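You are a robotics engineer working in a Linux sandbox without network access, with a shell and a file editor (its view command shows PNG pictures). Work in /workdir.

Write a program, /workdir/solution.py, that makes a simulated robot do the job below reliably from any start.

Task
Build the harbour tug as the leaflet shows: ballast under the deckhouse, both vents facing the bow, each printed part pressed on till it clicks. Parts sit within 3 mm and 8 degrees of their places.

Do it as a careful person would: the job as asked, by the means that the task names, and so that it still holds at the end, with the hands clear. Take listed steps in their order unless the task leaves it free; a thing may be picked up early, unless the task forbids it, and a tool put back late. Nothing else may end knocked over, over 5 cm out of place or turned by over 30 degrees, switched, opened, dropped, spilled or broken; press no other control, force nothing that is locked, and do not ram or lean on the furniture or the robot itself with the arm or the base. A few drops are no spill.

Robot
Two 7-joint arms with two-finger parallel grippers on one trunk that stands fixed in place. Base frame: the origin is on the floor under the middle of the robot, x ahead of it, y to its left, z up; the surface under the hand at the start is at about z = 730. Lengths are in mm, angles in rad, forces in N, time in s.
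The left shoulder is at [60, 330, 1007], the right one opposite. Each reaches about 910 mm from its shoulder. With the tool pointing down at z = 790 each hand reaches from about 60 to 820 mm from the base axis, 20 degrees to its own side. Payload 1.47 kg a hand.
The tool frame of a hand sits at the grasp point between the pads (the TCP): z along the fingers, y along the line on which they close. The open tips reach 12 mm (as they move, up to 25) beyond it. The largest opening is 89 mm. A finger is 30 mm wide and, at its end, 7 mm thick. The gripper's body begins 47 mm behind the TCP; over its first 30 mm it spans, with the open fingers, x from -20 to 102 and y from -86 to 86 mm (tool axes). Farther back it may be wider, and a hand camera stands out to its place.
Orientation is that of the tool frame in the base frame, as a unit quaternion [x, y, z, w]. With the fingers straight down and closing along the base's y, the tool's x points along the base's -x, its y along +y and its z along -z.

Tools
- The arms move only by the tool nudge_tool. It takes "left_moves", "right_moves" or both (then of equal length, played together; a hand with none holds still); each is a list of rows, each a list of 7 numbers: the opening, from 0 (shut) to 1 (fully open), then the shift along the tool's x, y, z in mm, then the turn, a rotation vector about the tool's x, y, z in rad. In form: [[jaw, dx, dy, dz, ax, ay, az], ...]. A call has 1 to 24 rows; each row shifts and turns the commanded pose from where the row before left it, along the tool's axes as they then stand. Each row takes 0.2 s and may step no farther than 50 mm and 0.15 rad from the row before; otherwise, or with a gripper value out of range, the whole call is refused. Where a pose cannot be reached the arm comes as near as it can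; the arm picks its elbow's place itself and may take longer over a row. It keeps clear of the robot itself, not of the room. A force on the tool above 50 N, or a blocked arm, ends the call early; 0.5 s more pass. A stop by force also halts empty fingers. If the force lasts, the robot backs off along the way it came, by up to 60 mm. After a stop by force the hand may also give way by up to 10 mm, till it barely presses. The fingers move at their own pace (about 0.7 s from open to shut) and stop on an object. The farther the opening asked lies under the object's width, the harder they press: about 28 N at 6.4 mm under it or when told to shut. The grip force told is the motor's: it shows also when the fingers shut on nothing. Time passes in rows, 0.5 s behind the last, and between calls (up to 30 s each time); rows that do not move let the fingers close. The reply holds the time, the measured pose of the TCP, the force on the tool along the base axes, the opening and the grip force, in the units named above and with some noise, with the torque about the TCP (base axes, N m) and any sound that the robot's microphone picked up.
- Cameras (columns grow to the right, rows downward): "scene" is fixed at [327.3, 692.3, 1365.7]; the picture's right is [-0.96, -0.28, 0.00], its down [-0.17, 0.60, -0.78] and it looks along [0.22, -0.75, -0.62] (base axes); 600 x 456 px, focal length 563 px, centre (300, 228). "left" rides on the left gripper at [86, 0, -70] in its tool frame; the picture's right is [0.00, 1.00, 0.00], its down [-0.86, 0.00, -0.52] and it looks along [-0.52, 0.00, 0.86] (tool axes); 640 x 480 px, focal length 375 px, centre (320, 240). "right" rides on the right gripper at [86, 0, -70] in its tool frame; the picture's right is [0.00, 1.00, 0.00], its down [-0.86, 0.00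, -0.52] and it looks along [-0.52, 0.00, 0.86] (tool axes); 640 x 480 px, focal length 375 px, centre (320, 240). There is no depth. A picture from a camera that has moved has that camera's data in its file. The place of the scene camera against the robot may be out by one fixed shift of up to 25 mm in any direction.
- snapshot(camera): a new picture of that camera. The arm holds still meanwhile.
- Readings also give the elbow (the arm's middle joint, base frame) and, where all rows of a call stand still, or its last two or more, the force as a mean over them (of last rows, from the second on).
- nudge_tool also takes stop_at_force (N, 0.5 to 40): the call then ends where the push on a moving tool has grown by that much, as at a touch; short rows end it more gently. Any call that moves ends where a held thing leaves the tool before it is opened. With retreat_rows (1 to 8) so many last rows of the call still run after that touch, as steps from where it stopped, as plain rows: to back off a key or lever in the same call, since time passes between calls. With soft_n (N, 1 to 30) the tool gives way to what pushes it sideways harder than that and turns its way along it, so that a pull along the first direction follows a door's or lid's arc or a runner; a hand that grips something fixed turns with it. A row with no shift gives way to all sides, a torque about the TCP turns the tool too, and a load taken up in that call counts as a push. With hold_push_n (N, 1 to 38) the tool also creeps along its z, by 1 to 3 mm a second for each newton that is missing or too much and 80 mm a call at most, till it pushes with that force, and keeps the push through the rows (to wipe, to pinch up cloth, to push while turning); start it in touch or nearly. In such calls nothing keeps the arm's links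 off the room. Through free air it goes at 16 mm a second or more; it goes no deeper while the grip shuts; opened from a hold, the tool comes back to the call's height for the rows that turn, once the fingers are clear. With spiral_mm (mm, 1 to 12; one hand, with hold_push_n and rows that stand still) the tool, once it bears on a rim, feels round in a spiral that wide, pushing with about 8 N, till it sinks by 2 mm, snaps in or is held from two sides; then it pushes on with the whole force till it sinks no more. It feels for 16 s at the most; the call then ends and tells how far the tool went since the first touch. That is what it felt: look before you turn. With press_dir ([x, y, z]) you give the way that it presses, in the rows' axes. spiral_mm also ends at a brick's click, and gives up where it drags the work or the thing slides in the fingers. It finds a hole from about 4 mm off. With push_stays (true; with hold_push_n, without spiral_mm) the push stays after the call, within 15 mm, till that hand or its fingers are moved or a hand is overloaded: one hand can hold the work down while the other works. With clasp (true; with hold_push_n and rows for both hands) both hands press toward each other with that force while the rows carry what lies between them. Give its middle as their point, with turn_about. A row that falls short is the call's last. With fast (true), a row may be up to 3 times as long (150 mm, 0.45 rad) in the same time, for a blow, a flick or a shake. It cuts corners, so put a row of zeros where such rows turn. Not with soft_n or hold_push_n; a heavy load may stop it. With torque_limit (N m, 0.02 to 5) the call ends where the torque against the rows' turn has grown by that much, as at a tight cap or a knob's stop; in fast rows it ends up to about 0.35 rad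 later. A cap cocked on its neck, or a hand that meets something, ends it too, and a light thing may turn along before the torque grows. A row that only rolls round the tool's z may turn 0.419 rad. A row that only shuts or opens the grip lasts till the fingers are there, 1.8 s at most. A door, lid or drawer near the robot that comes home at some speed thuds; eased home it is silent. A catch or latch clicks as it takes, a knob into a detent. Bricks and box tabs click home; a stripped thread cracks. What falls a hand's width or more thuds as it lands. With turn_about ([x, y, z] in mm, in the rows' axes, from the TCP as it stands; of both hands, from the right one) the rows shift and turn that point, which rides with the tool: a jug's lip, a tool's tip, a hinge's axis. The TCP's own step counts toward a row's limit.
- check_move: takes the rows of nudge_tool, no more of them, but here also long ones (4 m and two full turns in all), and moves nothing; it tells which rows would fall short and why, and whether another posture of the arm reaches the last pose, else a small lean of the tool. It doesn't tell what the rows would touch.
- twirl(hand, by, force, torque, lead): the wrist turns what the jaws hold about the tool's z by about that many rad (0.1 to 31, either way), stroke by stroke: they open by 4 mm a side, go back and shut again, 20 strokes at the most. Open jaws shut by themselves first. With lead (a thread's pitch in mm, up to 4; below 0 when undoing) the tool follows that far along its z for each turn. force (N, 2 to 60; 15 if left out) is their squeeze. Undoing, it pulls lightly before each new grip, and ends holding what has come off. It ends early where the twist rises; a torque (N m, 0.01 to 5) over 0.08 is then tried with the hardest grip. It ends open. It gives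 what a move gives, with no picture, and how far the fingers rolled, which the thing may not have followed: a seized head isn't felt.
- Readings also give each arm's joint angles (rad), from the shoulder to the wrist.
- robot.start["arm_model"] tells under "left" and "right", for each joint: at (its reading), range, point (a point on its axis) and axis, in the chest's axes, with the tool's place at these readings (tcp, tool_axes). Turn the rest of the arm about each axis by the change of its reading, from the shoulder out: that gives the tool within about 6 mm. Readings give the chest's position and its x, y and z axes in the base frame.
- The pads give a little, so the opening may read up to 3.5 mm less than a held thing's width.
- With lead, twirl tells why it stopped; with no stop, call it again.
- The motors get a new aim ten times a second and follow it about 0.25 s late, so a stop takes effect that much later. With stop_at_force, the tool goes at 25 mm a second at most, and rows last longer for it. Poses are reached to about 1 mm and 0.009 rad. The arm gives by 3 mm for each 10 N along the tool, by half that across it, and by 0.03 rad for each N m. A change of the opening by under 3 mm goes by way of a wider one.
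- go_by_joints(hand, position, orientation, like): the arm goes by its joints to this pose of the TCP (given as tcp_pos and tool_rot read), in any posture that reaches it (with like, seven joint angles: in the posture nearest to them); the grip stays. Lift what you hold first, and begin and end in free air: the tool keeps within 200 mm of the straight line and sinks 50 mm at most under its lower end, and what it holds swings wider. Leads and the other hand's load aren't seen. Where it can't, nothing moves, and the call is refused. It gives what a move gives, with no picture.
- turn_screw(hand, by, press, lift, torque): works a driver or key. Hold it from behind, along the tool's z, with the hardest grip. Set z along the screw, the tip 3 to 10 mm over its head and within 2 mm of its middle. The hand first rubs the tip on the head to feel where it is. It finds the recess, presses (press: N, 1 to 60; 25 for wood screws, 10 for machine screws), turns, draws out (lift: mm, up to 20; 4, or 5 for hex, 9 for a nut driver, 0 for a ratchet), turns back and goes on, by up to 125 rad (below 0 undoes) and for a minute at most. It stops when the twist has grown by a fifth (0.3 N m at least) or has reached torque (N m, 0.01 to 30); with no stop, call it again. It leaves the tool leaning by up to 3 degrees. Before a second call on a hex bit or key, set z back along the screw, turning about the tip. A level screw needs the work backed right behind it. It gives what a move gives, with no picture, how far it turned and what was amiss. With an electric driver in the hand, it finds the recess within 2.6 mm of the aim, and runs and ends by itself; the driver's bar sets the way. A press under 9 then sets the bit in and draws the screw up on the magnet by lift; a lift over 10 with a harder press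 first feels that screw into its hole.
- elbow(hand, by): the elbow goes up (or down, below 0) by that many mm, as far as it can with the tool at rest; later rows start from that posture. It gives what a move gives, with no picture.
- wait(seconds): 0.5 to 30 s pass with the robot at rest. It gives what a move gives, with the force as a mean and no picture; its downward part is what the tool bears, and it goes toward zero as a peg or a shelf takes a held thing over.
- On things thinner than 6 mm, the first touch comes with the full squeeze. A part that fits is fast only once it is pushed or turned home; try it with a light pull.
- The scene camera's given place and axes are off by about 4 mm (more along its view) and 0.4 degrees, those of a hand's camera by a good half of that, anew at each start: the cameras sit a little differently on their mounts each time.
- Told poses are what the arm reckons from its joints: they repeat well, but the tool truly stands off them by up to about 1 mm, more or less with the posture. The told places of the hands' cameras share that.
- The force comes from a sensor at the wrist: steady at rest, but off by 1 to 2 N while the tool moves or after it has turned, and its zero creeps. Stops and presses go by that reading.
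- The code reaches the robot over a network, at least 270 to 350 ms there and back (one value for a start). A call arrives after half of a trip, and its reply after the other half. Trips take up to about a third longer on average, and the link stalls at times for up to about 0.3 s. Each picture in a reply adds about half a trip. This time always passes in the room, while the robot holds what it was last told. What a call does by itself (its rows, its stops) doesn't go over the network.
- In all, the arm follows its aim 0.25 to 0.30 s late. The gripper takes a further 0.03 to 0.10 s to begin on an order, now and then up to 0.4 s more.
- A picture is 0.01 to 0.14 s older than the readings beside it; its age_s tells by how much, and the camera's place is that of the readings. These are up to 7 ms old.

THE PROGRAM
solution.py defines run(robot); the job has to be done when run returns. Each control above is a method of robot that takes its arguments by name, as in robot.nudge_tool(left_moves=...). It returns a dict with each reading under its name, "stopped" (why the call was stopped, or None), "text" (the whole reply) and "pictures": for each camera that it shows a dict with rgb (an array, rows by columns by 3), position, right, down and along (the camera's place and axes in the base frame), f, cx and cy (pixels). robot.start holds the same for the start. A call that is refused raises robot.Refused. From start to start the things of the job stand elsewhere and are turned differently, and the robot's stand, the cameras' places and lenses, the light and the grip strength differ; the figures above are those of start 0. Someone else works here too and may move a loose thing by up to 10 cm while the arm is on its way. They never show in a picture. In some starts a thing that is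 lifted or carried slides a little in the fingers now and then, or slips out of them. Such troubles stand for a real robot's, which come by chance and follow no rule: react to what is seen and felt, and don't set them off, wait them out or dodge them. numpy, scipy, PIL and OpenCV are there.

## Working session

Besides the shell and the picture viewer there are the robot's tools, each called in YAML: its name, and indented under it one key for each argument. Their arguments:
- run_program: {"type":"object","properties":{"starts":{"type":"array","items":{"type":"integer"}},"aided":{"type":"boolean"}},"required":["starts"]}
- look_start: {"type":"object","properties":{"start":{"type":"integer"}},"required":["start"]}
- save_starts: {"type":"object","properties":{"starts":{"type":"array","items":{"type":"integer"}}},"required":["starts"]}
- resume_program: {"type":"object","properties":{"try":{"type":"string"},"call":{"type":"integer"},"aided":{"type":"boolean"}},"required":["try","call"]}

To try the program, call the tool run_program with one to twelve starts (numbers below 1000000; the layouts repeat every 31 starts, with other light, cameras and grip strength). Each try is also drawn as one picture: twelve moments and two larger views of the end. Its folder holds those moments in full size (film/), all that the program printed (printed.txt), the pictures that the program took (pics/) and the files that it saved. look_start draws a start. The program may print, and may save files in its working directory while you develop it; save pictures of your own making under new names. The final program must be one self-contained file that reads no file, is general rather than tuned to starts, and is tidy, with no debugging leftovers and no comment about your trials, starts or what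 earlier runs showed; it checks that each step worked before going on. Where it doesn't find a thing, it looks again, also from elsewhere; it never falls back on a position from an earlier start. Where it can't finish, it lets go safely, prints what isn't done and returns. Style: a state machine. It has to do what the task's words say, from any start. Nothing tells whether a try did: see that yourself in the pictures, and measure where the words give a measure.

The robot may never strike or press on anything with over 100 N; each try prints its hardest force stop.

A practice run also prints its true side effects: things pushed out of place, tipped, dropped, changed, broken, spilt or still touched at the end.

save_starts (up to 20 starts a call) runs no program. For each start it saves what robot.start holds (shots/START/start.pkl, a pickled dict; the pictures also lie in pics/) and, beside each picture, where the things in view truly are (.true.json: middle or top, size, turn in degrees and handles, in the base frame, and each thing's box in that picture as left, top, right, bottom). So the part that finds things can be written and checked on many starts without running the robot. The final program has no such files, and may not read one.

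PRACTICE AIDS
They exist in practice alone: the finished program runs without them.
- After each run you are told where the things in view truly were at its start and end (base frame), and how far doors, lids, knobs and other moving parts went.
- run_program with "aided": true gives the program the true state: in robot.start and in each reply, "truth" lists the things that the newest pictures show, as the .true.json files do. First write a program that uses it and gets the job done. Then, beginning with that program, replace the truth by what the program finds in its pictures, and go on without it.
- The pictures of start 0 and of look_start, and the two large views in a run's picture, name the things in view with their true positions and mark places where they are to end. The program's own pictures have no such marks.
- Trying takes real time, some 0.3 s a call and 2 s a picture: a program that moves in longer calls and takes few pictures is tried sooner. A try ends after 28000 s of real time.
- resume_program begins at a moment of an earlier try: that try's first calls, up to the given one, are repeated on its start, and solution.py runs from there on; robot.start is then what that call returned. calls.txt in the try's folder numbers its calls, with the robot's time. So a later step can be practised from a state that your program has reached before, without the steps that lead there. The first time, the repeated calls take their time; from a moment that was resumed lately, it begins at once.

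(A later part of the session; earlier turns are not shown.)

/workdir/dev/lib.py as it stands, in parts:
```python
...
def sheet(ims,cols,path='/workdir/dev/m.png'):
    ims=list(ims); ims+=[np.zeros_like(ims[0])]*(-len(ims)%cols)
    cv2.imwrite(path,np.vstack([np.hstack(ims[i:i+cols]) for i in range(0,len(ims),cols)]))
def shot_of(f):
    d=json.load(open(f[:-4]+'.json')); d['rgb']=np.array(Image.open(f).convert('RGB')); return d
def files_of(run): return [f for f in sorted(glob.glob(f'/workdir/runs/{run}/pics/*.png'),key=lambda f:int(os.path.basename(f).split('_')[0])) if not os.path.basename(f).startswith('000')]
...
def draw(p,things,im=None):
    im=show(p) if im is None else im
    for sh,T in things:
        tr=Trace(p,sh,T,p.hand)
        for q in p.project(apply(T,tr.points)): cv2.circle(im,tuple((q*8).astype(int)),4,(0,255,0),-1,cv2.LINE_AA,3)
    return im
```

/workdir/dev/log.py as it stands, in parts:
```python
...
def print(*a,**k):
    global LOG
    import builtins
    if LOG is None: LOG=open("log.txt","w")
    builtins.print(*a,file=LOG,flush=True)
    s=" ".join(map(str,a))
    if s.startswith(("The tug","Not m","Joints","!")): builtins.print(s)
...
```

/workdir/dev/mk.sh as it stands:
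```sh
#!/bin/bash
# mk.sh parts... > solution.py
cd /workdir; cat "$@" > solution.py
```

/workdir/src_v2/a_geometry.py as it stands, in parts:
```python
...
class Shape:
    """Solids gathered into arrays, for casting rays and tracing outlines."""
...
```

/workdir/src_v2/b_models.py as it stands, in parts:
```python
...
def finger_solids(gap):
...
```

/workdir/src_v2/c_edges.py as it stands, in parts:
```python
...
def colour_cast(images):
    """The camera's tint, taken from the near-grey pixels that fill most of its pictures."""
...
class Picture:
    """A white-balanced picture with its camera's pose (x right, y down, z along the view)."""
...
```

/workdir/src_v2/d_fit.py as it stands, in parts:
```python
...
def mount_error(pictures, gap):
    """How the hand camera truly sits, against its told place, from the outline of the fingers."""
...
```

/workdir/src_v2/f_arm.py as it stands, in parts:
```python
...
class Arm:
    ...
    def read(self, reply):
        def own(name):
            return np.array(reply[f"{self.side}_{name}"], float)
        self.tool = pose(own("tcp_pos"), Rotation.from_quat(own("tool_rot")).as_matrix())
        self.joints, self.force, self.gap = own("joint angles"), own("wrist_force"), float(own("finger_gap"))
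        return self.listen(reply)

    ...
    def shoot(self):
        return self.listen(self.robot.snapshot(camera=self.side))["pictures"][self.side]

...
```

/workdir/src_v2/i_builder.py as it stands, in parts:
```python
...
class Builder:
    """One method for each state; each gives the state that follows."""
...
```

View /workdir/runs/025_start6/film.png

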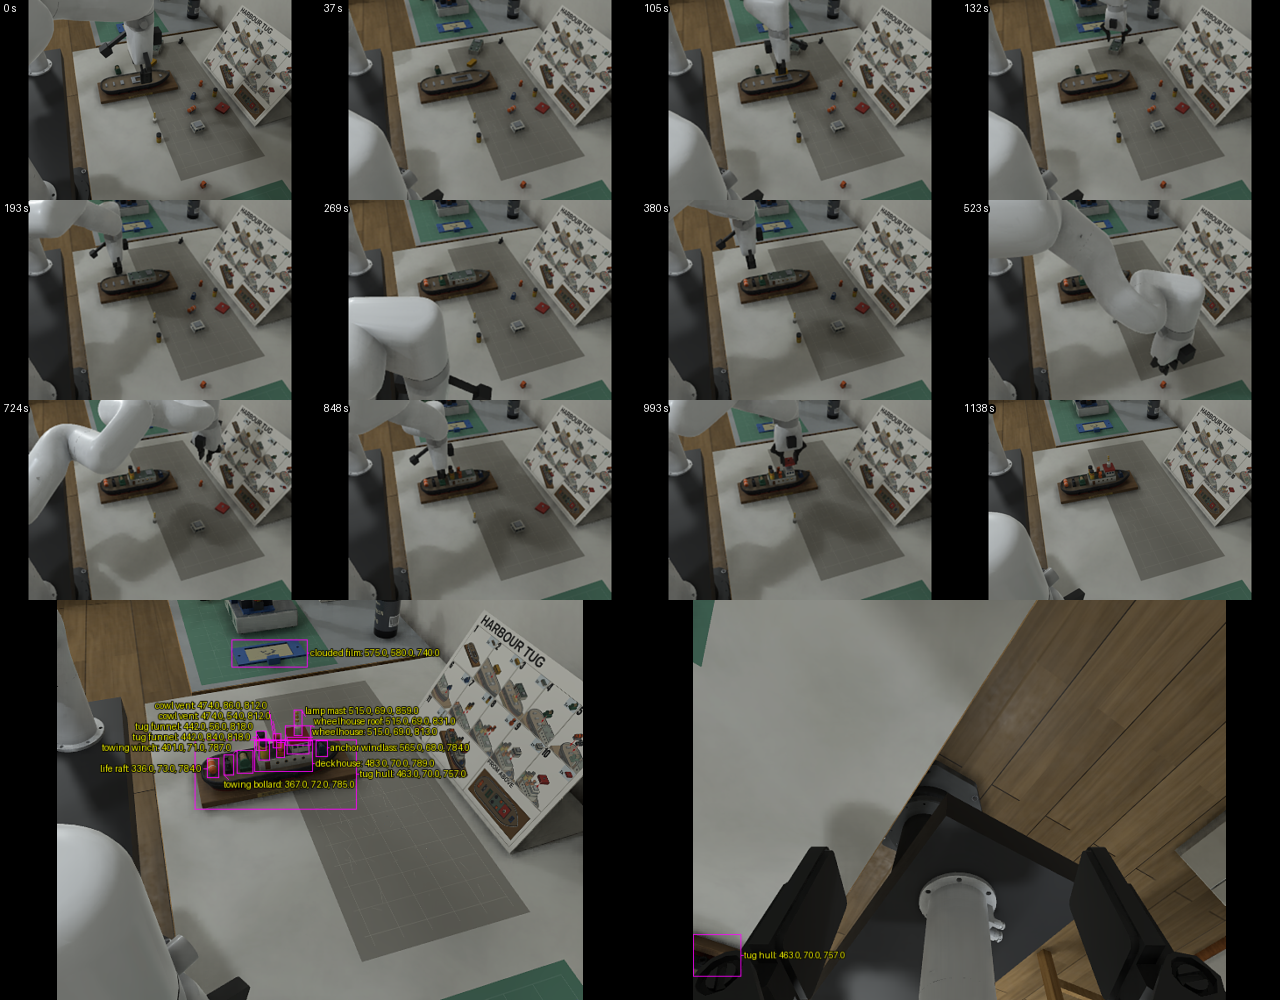

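```bash
cd /workdir; stat -c '%y %n' runs/02[2-5]*/solution.py runs/025*/film.png runs/025*/log.txt | cut -c12-19,36-; for r in 025_start22 025_start6 025_start8; do echo == $r; grep -n -B9 -A3 "^SET_DOWN" runs/$r/log.txt | cut -c1-170; done
```

```text
09:27:26 runs/022_start8/solution.py
09:57:23 runs/023_start8/solution.py
10:19:40 runs/024_start8/solution.py
10:26:35 runs/025_start22/solution.py
10:26:35 runs/025_start6/solution.py
10:26:35 runs/025_start8/solution.py
00:00:00 runs/025_start22/film.png
00:00:00 runs/025_start6/film.png
00:00:00 runs/025_start8/film.png
10:48:07 runs/025_start22/log.txt
10:56:21 runs/025_start6/log.txt
10:47:07 runs/025_start8/log.txt
== 025_start22
161-      move right 17 mounts cost 0.5 at [546.3 -93.1 766.2] tilt 0 grasp [-0.3 -0.6 36.2] [-0. -0. -1.]
162-ALIGN funnel t=390 call=203 pic=49 cpu=82 {'snap': 5}
163-      hold [ 0.1 -0.4  0.7 -0.5 -1.2  0. ] ['0.61', '0.68'] True 16.7
164-      hull [ 0.4  0.1  1.   0.2 -0.3  0.7] 0.69/341 True
165-      hold [0. 0. 0. 0. 0. 0.] ['0.11', '0.79'] False 16.7
166-      hull [-0.2  0.1 -0.5 -0.2  0.4 -0.1] 0.68/356 True
167-CHOOSE funnel t=392 call=206 pic=51 cpu=82 {'snap': 5}
168-CARRY funnel t=392 call=206 pic=51 cpu=83 {'snap': 5}
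169-      move right 17 [450.  -80.  729.2] cost 0.0 at [498.8  87.9 857. ] tilt 1 grasp [-0.6 -0.3 36.9] [-0. -0. -1.]
170:SET_DOWN funnel t=403 call=208 pic=51 cpu=83 {'snap': 5}
171-      hold [-0.1  0.5  0.3  0.6  1.5  0. ] ['0.82', '0.82'] True 16.7
172-      press [ 1.  -0.1 -6. ] over floor 5.4 [-1.  -0.7  2.8]
173-CHOOSE funnel t=412 call=216 pic=52 cpu=83 {'snap': 5}
== 025_start6
114-      refit bollard [0.  0.1 0.  0.  0.  0.5] 0.55/187
115-CARRY bollard t=296 call=151 pic=37 cpu=70 {'snap': 3}
116-      move left 34 mounts cost 2.0 at [689.7 346.7 759.4] tilt 0 grasp [-0.3  0.  29.4] [-0.  0. -1.]
117-ALIGN bollard t=306 call=154 pic=37 cpu=70 {'snap': 3}
118-      hold [0. 0. 0. 0. 0. 0.] ['0.24', '0.77'] False 34.0
119-      hull [-1.1 -1.8 -0.6 -0.7  0.5 -0.3] 0.88/339 True
120-CHOOSE bollard t=306 call=155 pic=38 cpu=70 {'snap': 3}
121-CARRY bollard t=306 call=155 pic=38 cpu=70 {'snap': 3}
122-      move left 34 [390.  -80.  729.8] cost 0.0 at [366.6  73.1 854.5] tilt 1 grasp [-0.3  0.  29.4] [-0.  0. -1.]
123:SET_DOWN bollard t=310 call=156 pic=38 cpu=70 {'snap': 3}
124-      hold [-0.   0.3  1.  -0.4  1.   0.4] ['0.41', '0.78'] True 34.0
125-      press [-0.1 -0.2 -7.7] over floor 5.3 [-0.4  1.4  4.5]
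126-CHOOSE bollard t=320 call=165 pic=39 cpu=71 {'snap': 3}
--
223-      refit vent [ 0.2  0.   0.   0.   0.  -1.1] 0.41/116
224-CARRY vent t=532 call=300 pic=66 cpu=90 {'snap': 7}
225-      move right 13 mounts cost 1.9 at [ 542.6 -425.3  757.5] tilt 0 grasp [-0.1  0.  27.5] [ 0.  0. -1.]
226-ALIGN vent t=540 call=303 pic=66 cpu=90 {'snap': 7}
227-      hold [0. 0. 0. 0. 0. 0.] ['0.29', '0.28'] False 13.2
228-      hull [ 0.2  0.1  0.2 -0.3 -0.5  0.1] 0.74/426 True
229-CHOOSE vent t=540 call=304 pic=67 cpu=91 {'snap': 7}
230-CARRY vent t=540 call=304 pic=67 cpu=91 {'snap': 7}
231-      move right 13 [400.  -80.2 729.7] cost 0.0 at [475.1  86.6 889.3] tilt 0 grasp [-0.1  0.  27.5] [ 0.  0. -1.]
232:SET_DOWN vent t=551 call=306 pic=67 cpu=91 {'snap': 7}
233-      hold [ 0.   0.  -0.1  0.1 -2.  -0. ] ['0.52', '0.52'] True 13.2
234-      press [ 0.2  0.3 -5.2] over floor 6.4 [-1.6 -0.7  5.7]
235-CHOOSE vent t=560 call=314 pic=68 cpu=91 {'snap': 7}
--
242-      refit vent [-0.1  0.2  0.   0.   0.  -0.2] 0.32/117
243-CARRY vent t=573 call=323 pic=71 cpu=93 {'snap': 7}
244-      move right 13 mounts cost 2.0 at [400.  -78.9 756.8] tilt 0 grasp [ 0.7  0.  26.8] [ 0.  0. -1.]
245-ALIGN vent t=584 call=326 pic=71 cpu=94 {'snap': 7}
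246-      hold [0. 0. 0. 0. 0. 0.] ['0.29', '0.29'] False 13.2
247-      hull [ 0.2  0.1 -0.  -0.  -0.1  0. ] 0.72/422 True
248-CHOOSE vent t=584 call=327 pic=72 cpu=94 {'snap': 7}
249-CARRY vent t=584 call=327 pic=72 cpu=94 {'snap': 7}
250-      move right 13 [400.  -80.2 729.7] cost 0.0 at [474.6  87.4 885.8] tilt 0 grasp [ 0.7  0.  26.8] [ 0.  0. -1.]
251:SET_DOWN vent t=594 call=329 pic=72 cpu=94 {'snap': 7}
252-      hold [ 0.  -0.   0.3  0.  -1.7 -0. ] ['0.51', '0.53'] True 13.2
253-      press [ 0.3  0.6 -5.6] over floor 5.9 [-1.2 -0.6  5. ]
254-CHOOSE vent t=603 call=337 pic=73 cpu=95 {'snap': 7}
== 025_start8
91-      refit raft [0.  0.1 0.  0.  0.  0.1] 0.47/246
92-CARRY raft t=266 call=141 pic=29 cpu=74 {'snap': 3, 'pop': 1}
93-      move left 16 mounts cost 1.4 at [705.5  49.2 761.7] tilt 0 grasp [ 0.   0.3 31.7] [-0. -0. -1.]
94-ALIGN raft t=273 call=143 pic=29 cpu=74 {'snap': 3, 'pop': 1}
95-      hold [0. 0. 0. 0. 0. 0.] ['0.20', '0.68'] False 16.1
96-      hull [-0.6  0.7  0.2  0.3 -0.6  0.4] 0.74/242 True
97-CHOOSE raft t=273 call=144 pic=30 cpu=74 {'snap': 3, 'pop': 1}
98-CARRY raft t=273 call=144 pic=30 cpu=75 {'snap': 3, 'pop': 1}
99-      move left 16 [400. -10. 730.] cost 0.0 at [324.1 154.9 834.1] tilt 0 grasp [ 0.   0.3 31.7] [-0. -0. -1.]
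100:SET_DOWN raft t=280 call=145 pic=30 cpu=75 {'snap': 3, 'pop': 1}
101-      hold [ 0.2 -0.4 -0.2 -0.5 -0.4 -0. ] ['0.74', '0.74'] True 16.1
102-      press [ 0.  -0.5 -5.3] over floor 6.1 [-0.9  0.8  4.6]
103-CHOOSE raft t=289 call=153 pic=31 cpu=75 {'snap': 3, 'pop': 1}
```

```bash
cd /workdir; for r in 025_start22 025_start6 025_start8; do echo == $r; grep -n -B9 -A2 "heard.*pop" runs/$r/log.txt | cut -c1-170; done; echo; grep -n -B8 -A5 "^SEARCH" runs/025_start6/log.txt | cut -c1-170
```

```text
== 025_start22
248-CARRY vent t=597 call=332 pic=73 cpu=97 {'snap': 8}
249-      move left 13 mounts cost 2.4 at [617.8 367.9 757.1] tilt 0 grasp [ 0.1  0.  27.1] [ 0.  0. -1.]
250-ALIGN vent t=608 call=335 pic=73 cpu=98 {'snap': 8}
251-      hold [-0.  -0.4  0.3 -0.4  0.3  0.2] ['0.58', '0.59'] True 13.2
252-      hull [ 0.9 -1.   1.6  0.5 -0.1 -0. ] 0.72/408 True
253-      hold [-0.   0.2 -0.5  0.3  0.8 -0.3] ['0.55', '0.57'] True 13.2
254-      hull [ 0.2 -0.1 -0.4  0.1 -0.3 -0. ] 0.65/376 True
255-INSERT vent t=612 call=339 pic=75 cpu=98 {'snap': 8}
256-      press [ 0.8  0.4 -6.9] over floor 0.1 [ 0.9  0.1 -0.3]
257:       ['heard: pop'] [-0.6  0.5  1.8]
258-CLICK vent t=620 call=346 pic=75 cpu=98 {'snap': 8, 'pop': 1}
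259-       ['heard: snap'] [-1.2  0.8  4.2]
== 025_start6
310-CARRY vent t=734 call=415 pic=96 cpu=112 {'snap': 8}
311-      move right 13 mounts cost 3.4 at [728.1   5.1 760.4] tilt 12 grasp [ 5.   0.  30.4] [ 0.2  0.  -1. ]
312-ALIGN vent t=740 call=417 pic=96 cpu=112 {'snap': 8}
313-      hold [ 0.  -0.5 -0.8 -0.3 -0.7 -0.5] ['0.71', '0.78'] True 13.2
314-      hull [ 0.1 -0.4 -0.  -0.  -0.1  0.2] 0.74/456 True
315-      hold [-0.   0.5  1.   0.1  0.5  0.7] ['0.69', '0.69'] True 13.2
316-      hull [ 0.4  0.1 -0.   0.  -0.1  0. ] 0.74/364 True
317-INSERT vent t=744 call=421 pic=98 cpu=112 {'snap': 8}
318-      press [ 0.   0.2 -7.2] over floor 0.0 [ 0.1 -0.1 -0.3]
319:       ['heard: pop'] [0.  0.1 0.2]
320-CLICK vent t=753 call=429 pic=98 cpu=112 {'snap': 8, 'pop': 1}
321-       ['heard: snap'] [ 0.6 -0.1  0.9]
--
324-      hull [-0.1  0.6  0.3  0.3  0.1 -0.1] 0.78/398 True
325-      refit vent [ 0.2  0.1  0.3 -0.  -0.4 -1.4] 0.54/90
326-RESEAT wheelhouse t=765 call=439 pic=99 cpu=114 {'snap': 9, 'pop': 1}
327-      hull [-0.6  0.2  0.2 -0.2  0.7  0.1] 0.70/534 True
328-      press [ 0.3  0.  -4.6] over floor 5.6 [-0.7 -0.6  3.9]
329-      press [ 0.7  0.1 -4.1] over floor 5.8 [-0.1  0.3  3.3]
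330-      press [ 0.   0.3 -4.2] over floor 6.3 [-1.1 -0.9  4. ]
331-      press [-0.3 -0.7 -4.3] over floor 6.1 [-0.2 -0.4  4.3]
332-      press [ 0.4 -0.2 -5.3] over floor 5.3 [-0.7 -0.8  4.4]
333:       ['heard: pop'] [-0.2 -0.1  1.5]
334-       ['heard: snap'] [-1.1 -1.5  3.2]
335-      press [-0.6 -0.8 -6.4] over floor 3.3 [-1.1 -1.6  3.1]
== 025_start8
67-ALIGN winch t=206 call=95 pic=23 cpu=69 {'snap': 1}
68-      hold [-0.2 -0.   0.2 -0.5 -0.4  0.3] ['0.58', '0.56'] True 30.0
69-      hull [-0.7 -0.6  0.1 -0.2 -0.  -0. ] 0.78/204 True
70-      hold [ 0.3  0.1 -0.1 -0.5 -0.  -0.6] ['0.60', '0.61'] True 30.0
71-      hull [ 0.1  0.1 -0.3  0.  -0.1 -0.1] 0.63/196 True
72-INSERT winch t=211 call=100 pic=25 cpu=69 {'snap': 1}
73-      press [-0.9 -0.7 -5.5] over floor 0.1 [-0.4 -0.2  0.1]
74-       ['heard: snap'] [0.6 2.1 2.1]
75-      press [-0.2  0.3 -2.2] over floor 4.1 [-0.3  1.2  1.4]
76:       ['heard: pop'] [1.2 1.1 0.7]
77-CHECK winch t=220 call=108 pic=25 cpu=69 {'snap': 2, 'pop': 1}
78-      hull [ 0.1 -0.1  0.4 -0.1 -0.  -0.2] 0.80/213 True

278-APPROACH vent t=652 call=372 pic=79 cpu=99 {'snap': 8}
279-      move right 13 mounts cost 3.4 at [727.8   4.9 759.7] tilt 12 grasp [ 4.6  0.  29.7] [ 0.2  0.  -1. ]
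280-      refit vent [0.1 0.  0.  0.  0.  3.2] 0.52/84
281-      refit vent [-0.  -0.4  0.   0.   0.  -2. ] 0.58/127
282-GRASP vent t=662 call=377 pic=81 cpu=100 {'snap': 8}
283-      refit vent [0. 0. 0. 0. 0. 0.] 0.18/143
284-      find vent ([724.0, 2.0, 730.0], [0.0, 0.0, 10.0]) 0.18/143 1s
285-CHOOSE vent t=666 call=380 pic=82 cpu=101 {'snap': 8}
286:SEARCH vent t=666 call=380 pic=82 cpu=101 {'snap': 8}
287-       short [-3.5 -1.  14.6  0.1  0.3  0. ] [0.55, 1.12, -0.46, 0.41, 0.47, 1.45, -0.3]
288-      find vent ([725.0, 3.0, 730.0], [-0.0, -0.0, 10.0]) 0.71/65 1s
289-      find vent ([724.0, 3.0, 730.0], [-0.0, -0.0, 10.0]) 0.77/170 1s
290-CHOOSE vent t=686 call=390 pic=86 cpu=104 {'snap': 8}
291-APPROACH vent t=686 call=390 pic=86 cpu=104 {'snap': 8}
292-      move right 13 mounts cost 3.4 at [728.1   5.5 759.7] tilt 12 grasp [ 4.6  0.  29.7] [ 0.2  0.  -1. ]
293-      refit vent [-0.6 -0.4  0.   0.   0.   1.1] 0.51/79
294-      refit vent [ 0.1  0.   0.   0.   0.  -1.2] 0.57/127
295-GRASP vent t=694 call=394 pic=88 cpu=105 {'snap': 8}
296-      refit vent [0. 0. 0. 0. 0. 0.] 0.22/143
297-      find vent ([724.0, 2.0, 730.0], [0.0, -0.0, 10.0]) 0.22/143 1s
298-CHOOSE vent t=699 call=397 pic=89 cpu=106 {'snap': 8}
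299:SEARCH vent t=699 call=397 pic=89 cpu=106 {'snap': 8}
300-       short [-3.7  0.9  8.9  0.1  0.4  0. ] [0.51, 1.13, -0.34, 0.36, 0.37, 1.47, -0.27]
301-      find vent ([724.0, 3.0, 730.0], [-0.0, -0.0, 10.0]) 0.70/65 1s
302-      find vent ([725.0, 3.0, 730.0], [-0.0, -0.0, 10.0]) 0.74/161 2s
303-CHOOSE vent t=719 call=407 pic=93 cpu=110 {'snap': 8}
304-APPROACH vent t=719 call=407 pic=93 cpu=110 {'snap': 8}
--
385-APPROACH mast t=1015 call=608 pic=113 cpu=129 {'snap': 13, 'pop': 2}
386-      move right 15 mounts cost 1.1 at [ 477.6 -134.7  758.9] tilt 0 grasp [ 0.   0.  28.9] [ 0.  0. -1.]
387-      refit mast [ 0.2 -0.1  0.   0.   0.  -0. ] 0.52/71
388-      refit mast [-0.2  0.1  0.   0.   0.   0. ] 0.32/87
389-GRASP mast t=1028 call=614 pic=115 cpu=129 {'snap': 13, 'pop': 2}
390-      refit mast [0. 0. 0. 0. 0. 0.] 0.19/162
391-      find mast ([478.0, -135.0, 730.0], [-0.0, -0.0, 10.0]) 0.20/161 0s
392-CHOOSE mast t=1033 call=617 pic=116 cpu=130 {'snap': 13, 'pop': 2}
393:SEARCH mast t=1033 call=617 pic=116 cpu=130 {'snap': 13, 'pop': 2}
394-      find mast ([478.0, -135.0, 730.0], [0.0, -0.0, 10.0]) 0.45/64 2s
395-      find mast ([478.0, -135.0, 729.0], [0.0, 0.0, 10.0]) 0.48/185 4s
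396-CHOOSE mast t=1053 call=627 pic=120 cpu=137 {'snap': 13, 'pop': 2}
397-APPROACH mast t=1053 call=627 pic=120 cpu=137 {'snap': 13, 'pop': 2}
398-      move right 15 mounts cost 1.1 at [ 477.7 -134.7  758.9] tilt 0 grasp [ 0.   0.  28.9] [ 0.  0. -1.]
```

```bash
cd /workdir; sed -n 258,275p runs/025_start22/log.txt | cut -c1-170; echo; sed -n 326,345p runs/025_start6/log.txt | cut -c1-170; echo; sed -n 78,86p runs/025_start8/log.txt; cat >> dev/lib.py <<'EOF'
def pic_of(run,n,gap,cache={}):
    "picture number n (1-based as in the log's pic= after it was taken)"
    if run not in cache:
        fs=files_of(run); cal={}
        for h in('right','left'):
            shots=[shot_of(f) for f in fs[:8] if h in os.path.basename(f)]
            cast=colour_cast([s['rgb'] for s in shots]); cal[h]=cast,mount_error([Picture(s,h,cast) for s in shots[:3]],88.8)
        cache[run]=fs,cal
    fs,cal=cache[run]; f=fs[n-1]; h='left' if 'left' in os.path.basename(f) else 'right'
    p=Picture(shot_of(f),h,*cal[h]); p.hand=[(Shape(finger_solids(gap)),p.tool)]; return p
EOF
OMP_NUM_THREADS=1 python - <<'EOF'
exec(open('/workdir/dev/lib.py').read())
ims=[]
for run,n,gap in (('025_start6',67,13.2),('025_start6',82,23),('025_start6',116,25),('025_start6',38,34),('025_start22',51,16.7),('025_start8',30,16.1)):
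    p=pic_of(run,n,gap); im=draw(p,p.hand[:0]); ims.append(cv2.resize(im[150:470,160:480],(480,480),interpolation=cv2.INTER_CUBIC))
sheet(ims,3)
EOF
```

```text
CLICK vent t=620 call=346 pic=75 cpu=98 {'snap': 8, 'pop': 1}
       ['heard: snap'] [-1.2  0.8  4.2]
      press [ 0.4  0.1 -3.7] over floor 5.7 [-0.6  0.5  2.5]
CHECK vent t=632 call=356 pic=75 cpu=99 {'snap': 9, 'pop': 1}
      hull [-0.3  0.4  0.1  0.1  0.4  0.8] 0.75/484 True
      refit vent [-0.  -0.1  0.2 -1.5  1.4 -2.8] 0.73/75
RESEAT wheelhouse t=634 call=358 pic=76 cpu=100 {'snap': 9, 'pop': 1}
      hull [-0.9  0.6 -1.5 -0.6  0.4 -0. ] 0.75/622 True
       ['heard: snap'] [0.  0.1 1. ]
CHOOSE wheelhouse t=660 call=368 pic=77 cpu=101 {'snap': 10, 'pop': 1}
APPROACH wheelhouse t=660 call=368 pic=77 cpu=101 {'snap': 10, 'pop': 1}
      move right 40 mounts cost 0.5 at [ 491.  -266.6  757. ] tilt 0 grasp [ 0.  0. 27.] [ 0.  0. -1.]
      refit wheelhouse [-0.6 -0.   0.   0.   0.   0.8] 0.67/168
      refit wheelhouse [ 0.4 -0.2  0.   0.   0.  -0.2] 0.63/229
GRASP wheelhouse t=676 call=374 pic=79 cpu=103 {'snap': 10, 'pop': 1}
      refit wheelhouse [-0.1  0.2  0.   0.   0.  -0.1] 0.62/284
CARRY wheelhouse t=683 call=378 pic=80 cpu=103 {'snap': 10, 'pop': 1}
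      move right 40 mounts cost 0.5 at [ 491.1 -266.6  756.8] tilt 0 grasp [ 0.3  0.  26.8] [ 0.  0. -1.]

RESEAT wheelhouse t=765 call=439 pic=99 cpu=114 {'snap': 9, 'pop': 1}
      hull [-0.6  0.2  0.2 -0.2  0.7  0.1] 0.70/534 True
      press [ 0.3  0.  -4.6] over floor 5.6 [-0.7 -0.6  3.9]
      press [ 0.7  0.1 -4.1] over floor 5.8 [-0.1  0.3  3.3]
      press [ 0.   0.3 -4.2] over floor 6.3 [-1.1 -0.9  4. ]
      press [-0.3 -0.7 -4.3] over floor 6.1 [-0.2 -0.4  4.3]
      press [ 0.4 -0.2 -5.3] over floor 5.3 [-0.7 -0.8  4.4]
       ['heard: pop'] [-0.2 -0.1  1.5]
       ['heard: snap'] [-1.1 -1.5  3.2]
      press [-0.6 -0.8 -6.4] over floor 3.3 [-1.1 -1.6  3.1]
      press [ 0.3  0.4 -5.9] over floor 5.0 [-0.7 -1.1  4. ]
      press [ 0.1  0.4 -5.3] over floor 5.2 [-1.1 -1.2  4.8]
      hull [ 0.  -0.3 -0.2  0.  -0.4  0.3] 0.68/531 True
       ['heard: snap'] [ 0.4 -0.8  0.1]
CHOOSE wheelhouse t=910 call=541 pic=101 cpu=118 {'snap': 11, 'pop': 2}
APPROACH wheelhouse t=910 call=541 pic=101 cpu=119 {'snap': 11, 'pop': 2}
      move right 40 mounts cost 0.5 at [ 616.4 -213.1  757. ] tilt 0 grasp [ 0.  0. 27.] [ 0.  0. -1.]
      refit wheelhouse [-0.6 -0.1  0.   0.   0.  -0. ] 0.71/167
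      refit wheelhouse [0.5 0.4 0.  0.  0.  0.3] 0.75/224
GRASP wheelhouse t=924 call=547 pic=103 cpu=120 {'snap': 11, 'pop': 2}

      hull [ 0.1 -0.1  0.4 -0.1 -0.  -0.2] 0.80/213 True
      refit winch [-0.1 -0.5 -0.3 -0.5  0.6  0.4] 0.42/207
RESEAT raft t=221 call=110 pic=26 cpu=70 {'snap': 2, 'pop': 1}
      press [ 0.3  0.1 -5. ] over floor 5.0 [-2.   1.2  5.4]
       ['heard: snap'] [-0.7  3.2  5.2]
      press [ 0.2  0.2 -5.6] over floor 5.2 [-1.6  2.1  4.4]
CHOOSE raft t=249 call=132 pic=26 cpu=71 {'snap': 3, 'pop': 1}
APPROACH raft t=249 call=132 pic=26 cpu=72 {'snap': 3, 'pop': 1}
      move left 16 mounts cost 1.4 at [706.7  49.  761.5] tilt 0 grasp [ 0.   0.  31.5] [ 0.  0. -1.]
```

View /workdir/dev/m.png

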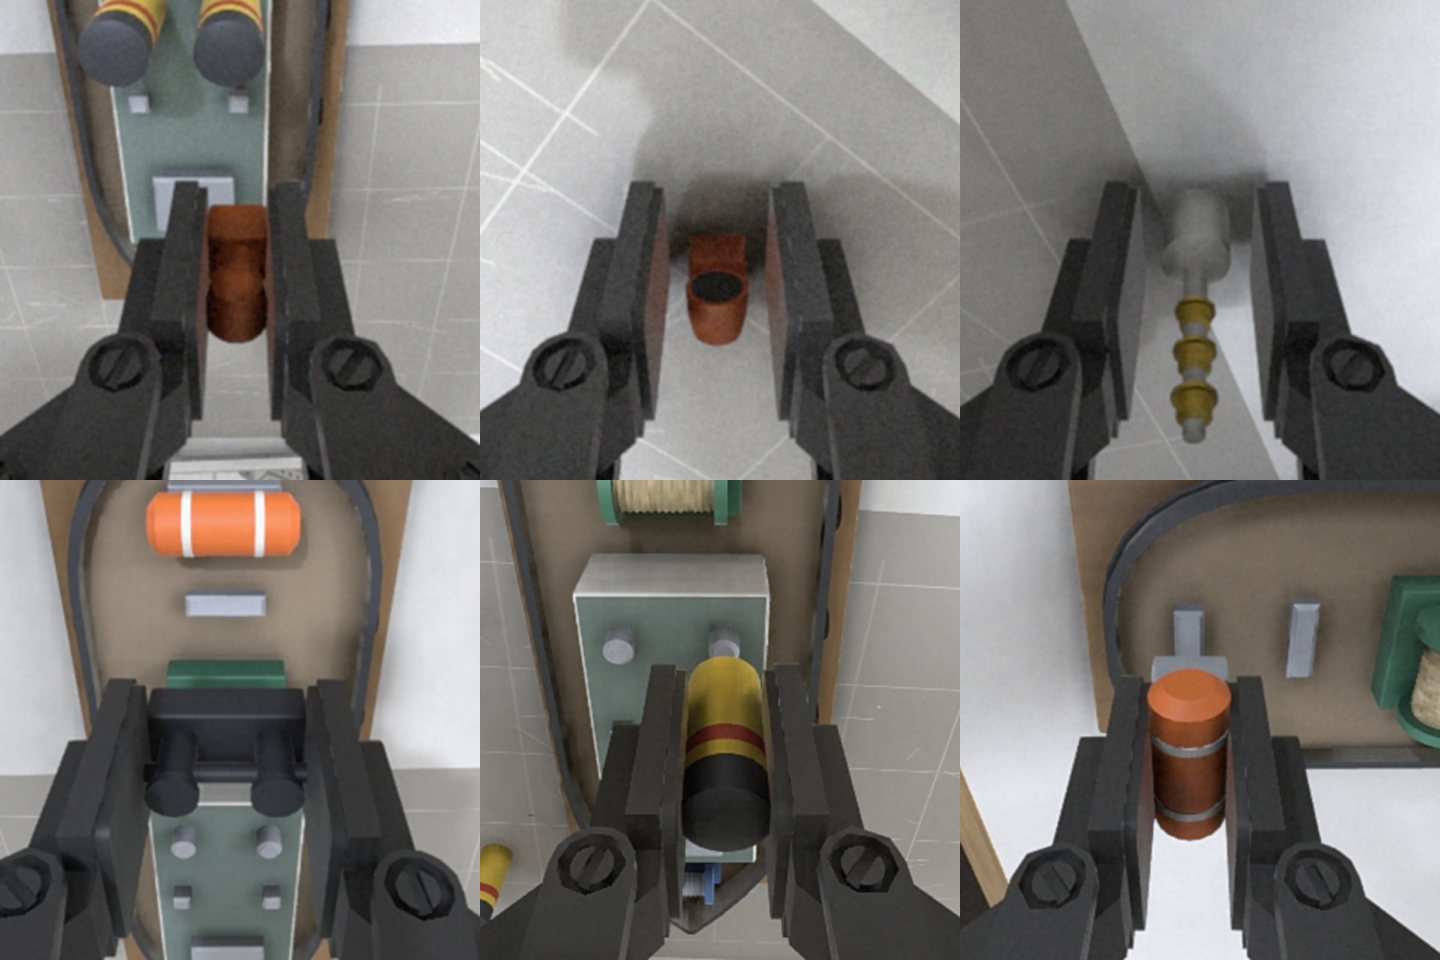

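```bash
cd /workdir; cat > dev/x7.py <<'EOF'

def run(robot):
    b=Builder(robot); a=b.arm=b.arms[1]
    print('!',a.gap,a.force,a.tool[:3,3],robot.start['left_finger_force'])
    for g in (9,12.2,19):
        r=robot.nudge_tool(left_moves=[[g/88.8,0,0,0,0,0,0]]*2); a.read(r)
        print('!',g,a.gap,r['left_finger_force'],a.force,a.tool[:3,3],dict(b.sounds),r['time'])
EOF
dev/mk.sh src/[a-i]_*.py dev/log.py dev/x7.py
```

```text
(no output)
```

resume_program:
  try: "021_start8"
  call: 474

```text
start 8: the program ran to its end; ended at 846 s after 3 calls; force stops 0; side effects: none; picture: runs/026_start8/film.png
truly, at the start (base frame, mm): tug hull middle [451.0, 145.0, 757.0], turned -4.0 degrees; ballast block middle [648.0, 414.0, 739.0], turned 4.0 degrees; deckhouse middle [357.0, 292.0, 747.0], turned -34.0 degrees; towing winch middle [631.0, 267.0, 744.0], turned -114.0 degrees; towing bollard middle [732.0, 333.0, 743.0], turned 178.0 degrees; life raft middle [706.0, 50.0, 742.0], turned 41.0 degrees; anchor windlass middle [674.0, 164.0, 741.0], turned 55.0 degrees; tug funnel middle [499.0, 13.0, 750.0], turned 171.0 degrees; tug funnel middle [637.0, -62.0, 750.0], turned 102.0 degrees; cowl vent middle [660.0, 84.0, 744.0], turned 105.0 degrees; cowl vent middle [725.0, -184.0, 744.0], turned -7.0 degrees; wheelhouse middle [574.0, -96.0, 744.0], turned 43.0 degrees; wheelhouse roof middle [439.0, -316.0, 739.0], turned -161.0 degrees; lamp mast middle [544.0, 39.0, 757.0], turned -25.0 degrees
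truly, at the end (base frame, mm): tug hull middle [451.0, 144.0, 757.0], turned -4.0 degrees; deckhouse middle [471.0, 143.0, 789.0], turned -4.0 degrees; towing winch middle [389.0, 149.0, 787.0], turned -4.0 degrees; towing bollard middle [355.0, 152.0, 785.0], turned 175.0 degrees; life raft middle [324.0, 154.0, 784.0], turned 176.0 degrees; anchor windlass middle [552.0, 137.0, 784.0], turned 176.0 degrees; tug funnel middle [429.0, 132.0, 818.0], turned -84.0 degrees; tug funnel middle [431.0, 160.0, 818.0], turned -169.0 degrees; cowl vent middle [460.0, 127.0, 814.0], turned -4.0 degrees; cowl vent middle [463.0, 160.0, 812.0], turned -4.0 degrees; wheelhouse middle [574.0, -96.0, 744.0], turned 43.0 degrees; wheelhouse roof middle [439.0, -316.0, 739.0], turned -161.0 degrees; lamp mast middle [544.0, 39.0, 757.0], turned -25.0 degrees; corner post middle [530.0, -655.0, 766.0], turned -82.0 degrees; corner post middle [536.0, -593.0, 766.0], turned 10.0 degrees; corner post middle [530.0, -531.0, 766.0], turned -96.0 degrees
! 13.2 [1.3 0.9 0.3] [459.9 127.1 826.8] 22.2
! 9 13.2 13.4 [1.3 1.  0.4] [459.9 126.9 827.8] {} 843.5
! 12.2 13.2 2.5 [1.4 1.  0.2] [460.  127.  826.6] {} 844.7
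! 19 18.7 0.1 [1.1 0.9 0.3] [460.1 127.  827.8] {'pop': 1} 846.2
```

```bash
cd /workdir; cat > dev/x7.py <<'EOF'

def run(robot):
    b=Builder(robot); a=b.arm=b.arms[1]
    for g in (16.6,23,16,25,16,27,16,30):
        r=robot.nudge_tool(left_moves=[[g/88.8,0,0,0,0,0,0]]*2); a.read(r)
        print('!',g,a.gap,r['left_finger_force'],a.force,a.tool[:3,3],dict(b.sounds),r['time'])
        if g in (25,30): a.shoot()
EOF
dev/mk.sh src/[a-i]_*.py dev/log.py dev/x7.py
```

```text
(no output)
```

resume_program:
  try: "021_start8"
  call: 474

```text
start 8: the program ran to its end; ended at 855 s after 10 calls; force stops 0; side effects: tug vent is still touched; picture: runs/027_start8/film.png
truly, at the start (base frame, mm): tug hull middle [451.0, 145.0, 757.0], turned -4.0 degrees; ballast block middle [648.0, 414.0, 739.0], turned 4.0 degrees; deckhouse middle [357.0, 292.0, 747.0], turned -34.0 degrees; towing winch middle [631.0, 267.0, 744.0], turned -114.0 degrees; towing bollard middle [732.0, 333.0, 743.0], turned 178.0 degrees; life raft middle [706.0, 50.0, 742.0], turned 41.0 degrees; anchor windlass middle [674.0, 164.0, 741.0], turned 55.0 degrees; tug funnel middle [499.0, 13.0, 750.0], turned 171.0 degrees; tug funnel middle [637.0, -62.0, 750.0], turned 102.0 degrees; cowl vent middle [660.0, 84.0, 744.0], turned 105.0 degrees; cowl vent middle [725.0, -184.0, 744.0], turned -7.0 degrees; wheelhouse middle [574.0, -96.0, 744.0], turned 43.0 degrees; wheelhouse roof middle [439.0, -316.0, 739.0], turned -161.0 degrees; lamp mast middle [544.0, 39.0, 757.0], turned -25.0 degrees
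truly, at the end (base frame, mm): tug hull middle [451.0, 144.0, 757.0], turned -4.0 degrees; deckhouse middle [471.0, 143.0, 789.0], turned -4.0 degrees; towing winch middle [389.0, 149.0, 787.0], turned -4.0 degrees; towing bollard middle [355.0, 152.0, 785.0], turned 175.0 degrees; life raft middle [324.0, 154.0, 784.0], turned 176.0 degrees; anchor windlass middle [552.0, 137.0, 784.0], turned 176.0 degrees; tug funnel middle [429.0, 132.0, 818.0], turned -84.0 degrees; tug funnel middle [431.0, 160.0, 818.0], turned -169.0 degrees; cowl vent middle [460.0, 128.0, 814.0], turned -5.0 degrees; cowl vent middle [463.0, 162.0, 813.0], turned -5.0 degrees; wheelhouse middle [574.0, -96.0, 744.0], turned 43.0 degrees; wheelhouse roof middle [439.0, -316.0, 739.0], turned -161.0 degrees; lamp mast middle [544.0, 39.0, 757.0], turned -25.0 degrees; corner post middle [530.0, -655.0, 766.0], turned -82.0 degrees; corner post middle [536.0, -593.0, 766.0], turned 10.0 degrees; corner post middle [530.0, -531.0, 766.0], turned -96.0 degrees
! 16.6 16.8 0.0 [1.3 1.  0.3] [460.  126.9 827.8] {'pop': 1} 843.5
! 23 22.8 0.0 [1.3 0.8 0.5] [460.  127.  826.7] {'pop': 1} 844.9
! 16 15.6 0.1 [1.1 1.  0.5] [460.  126.9 826.8] {'pop': 1} 846.4
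! 25 24.5 0.0 [1.1 0.6 0.5] [460.  126.9 826.8] {'pop': 1} 848.0
! 16 15.6 0.1 [1.  1.  0.2] [460.  126.9 826.8] {'pop': 1} 849.9
! 27 25.9 0.0 [ 0.4 -1.4  0.4] [459.6 126.1 827. ] {'pop': 1, 'snap': 1} 851.4
! 16 16.1 0.1 [1.1 1.2 0.3] [459.6 126.8 827.1] {'pop': 1, 'snap': 1} 852.9
! 30 29.5 0.1 [ 0.2 -1.   1.8] [459.7 126.3 827.9] {'pop': 3, 'snap': 1} 854.4
```

```bash
cd /workdir; cat > dev/x7.py <<'EOF'

def run(robot):
    b=Builder(robot); a=b.arm=b.arms[1]
    def go(g,n=2):
        r=robot.nudge_tool(left_moves=[[g/88.8,0,0,0,0,0,0]]*n); a.read(r); return r
    out={}
    for k in range(28):
        name,seq=[('ramp',(9,12.2,15.3)),('15',(15,)),('19',(19,)),('14',(14.2,))][k%4]
        go(0); s0=dict(b.sounds); p=b.sounds['pop']; zs=[]
        for g in seq: go(g); zs.append(round(a.tool[2,3]-826,1))
        out.setdefault(name,[]).append((b.sounds['pop']-p,a.gap,zs[-1],b.sounds['snap']-b.sounds['pop']))
        if b.sounds['pop']>b.sounds['snap']: go(23); go(26.6); go(20)
    for k,v in out.items(): print('!',k,v)
    go(19)
EOF
dev/mk.sh src/[a-i]_*.py dev/log.py dev/x7.py
```

```text
(no output)
```

resume_program:
  try: "021_start8"
  call: 474

```text
start 8: the program ran to its end; ended at 1039 s after 131 calls; force stops 0; side effects: none; picture: runs/028_start8/film.png
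truly, at the start (base frame, mm): tug hull middle [451.0, 145.0, 757.0], turned -4.0 degrees; ballast block middle [648.0, 414.0, 739.0], turned 4.0 degrees; deckhouse middle [357.0, 292.0, 747.0], turned -34.0 degrees; towing winch middle [631.0, 267.0, 744.0], turned -114.0 degrees; towing bollard middle [732.0, 333.0, 743.0], turned 178.0 degrees; life raft middle [706.0, 50.0, 742.0], turned 41.0 degrees; anchor windlass middle [674.0, 164.0, 741.0], turned 55.0 degrees; tug funnel middle [499.0, 13.0, 750.0], turned 171.0 degrees; tug funnel middle [637.0, -62.0, 750.0], turned 102.0 degrees; cowl vent middle [660.0, 84.0, 744.0], turned 105.0 degrees; cowl vent middle [725.0, -184.0, 744.0], turned -7.0 degrees; wheelhouse middle [574.0, -96.0, 744.0], turned 43.0 degrees; wheelhouse roof middle [439.0, -316.0, 739.0], turned -161.0 degrees; lamp mast middle [544.0, 39.0, 757.0], turned -25.0 degrees
truly, at the end (base frame, mm): tug hull middle [451.0, 144.0, 757.0], turned -4.0 degrees; deckhouse middle [470.0, 143.0, 790.0], turned -4.0 degrees; towing winch middle [389.0, 149.0, 787.0], turned -4.0 degrees; towing bollard middle [355.0, 152.0, 785.0], turned 175.0 degrees; life raft middle [324.0, 154.0, 784.0], turned 176.0 degrees; anchor windlass middle [552.0, 137.0, 784.0], turned 176.0 degrees; tug funnel middle [428.0, 132.0, 819.0], turned -84.0 degrees; tug funnel middle [431.0, 160.0, 819.0], turned -169.0 degrees; cowl vent middle [460.0, 128.0, 815.0], turned -4.0 degrees; cowl vent middle [463.0, 160.0, 814.0], turned -5.0 degrees; wheelhouse middle [574.0, -96.0, 744.0], turned 43.0 degrees; wheelhouse roof middle [439.0, -316.0, 739.0], turned -161.0 degrees; lamp mast middle [544.0, 39.0, 757.0], turned -25.0 degrees; corner post middle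 [530.0, -655.0, 766.0], turned -82.0 degrees; corner post middle [536.0, -593.0, 766.0], turned 10.0 degrees; corner post middle [530.0, -531.0, 766.0], turned -96.0 degrees
! ramp [(0, 14.9, np.float64(1.0), 0), (0, 15.6, np.float64(1.4), 0), (0, 15.6, np.float64(1.7), 0), (0, 15.6, np.float64(1.0), -2), (0, 15.1, np.float64(1.6), -1), (0, 15.1, np.float64(1.6), -1), (0, 15.6, np.float64(1.4), -1)]
! 15 [(1, 14.9, np.float64(1.0), -1), (1, 15.1, np.float64(1.5), -1), (0, 14.4, np.float64(1.7), 0), (0, 14.9, np.float64(1.2), -2), (0, 14.9, np.float64(1.7), -1), (0, 14.9, np.float64(1.5), -1), (0, 15.1, np.float64(1.2), -1)]
! 19 [(0, 18.7, np.float64(1.4), 0), (0, 18.7, np.float64(1.4), -1), (0, 18.7, np.float64(1.6), 0), (0, 18.7, np.float64(1.5), -2), (0, 18.7, np.float64(1.5), -1), (0, 18.7, np.float64(1.4), -1), (0, 18.7, np.float64(1.0), -1)]
! 14 [(0, 14.4, np.float64(1.4), 0), (0, 14.4, np.float64(1.7), 0), (2, 13.9, np.float64(1.6), -2), (0, 13.9, np.float64(1.6), -1), (0, 14.9, np.float64(1.6), -1), (0, 14.4, np.float64(1.3), -1), (0, 14.4, np.float64(1.6), -1)]
```

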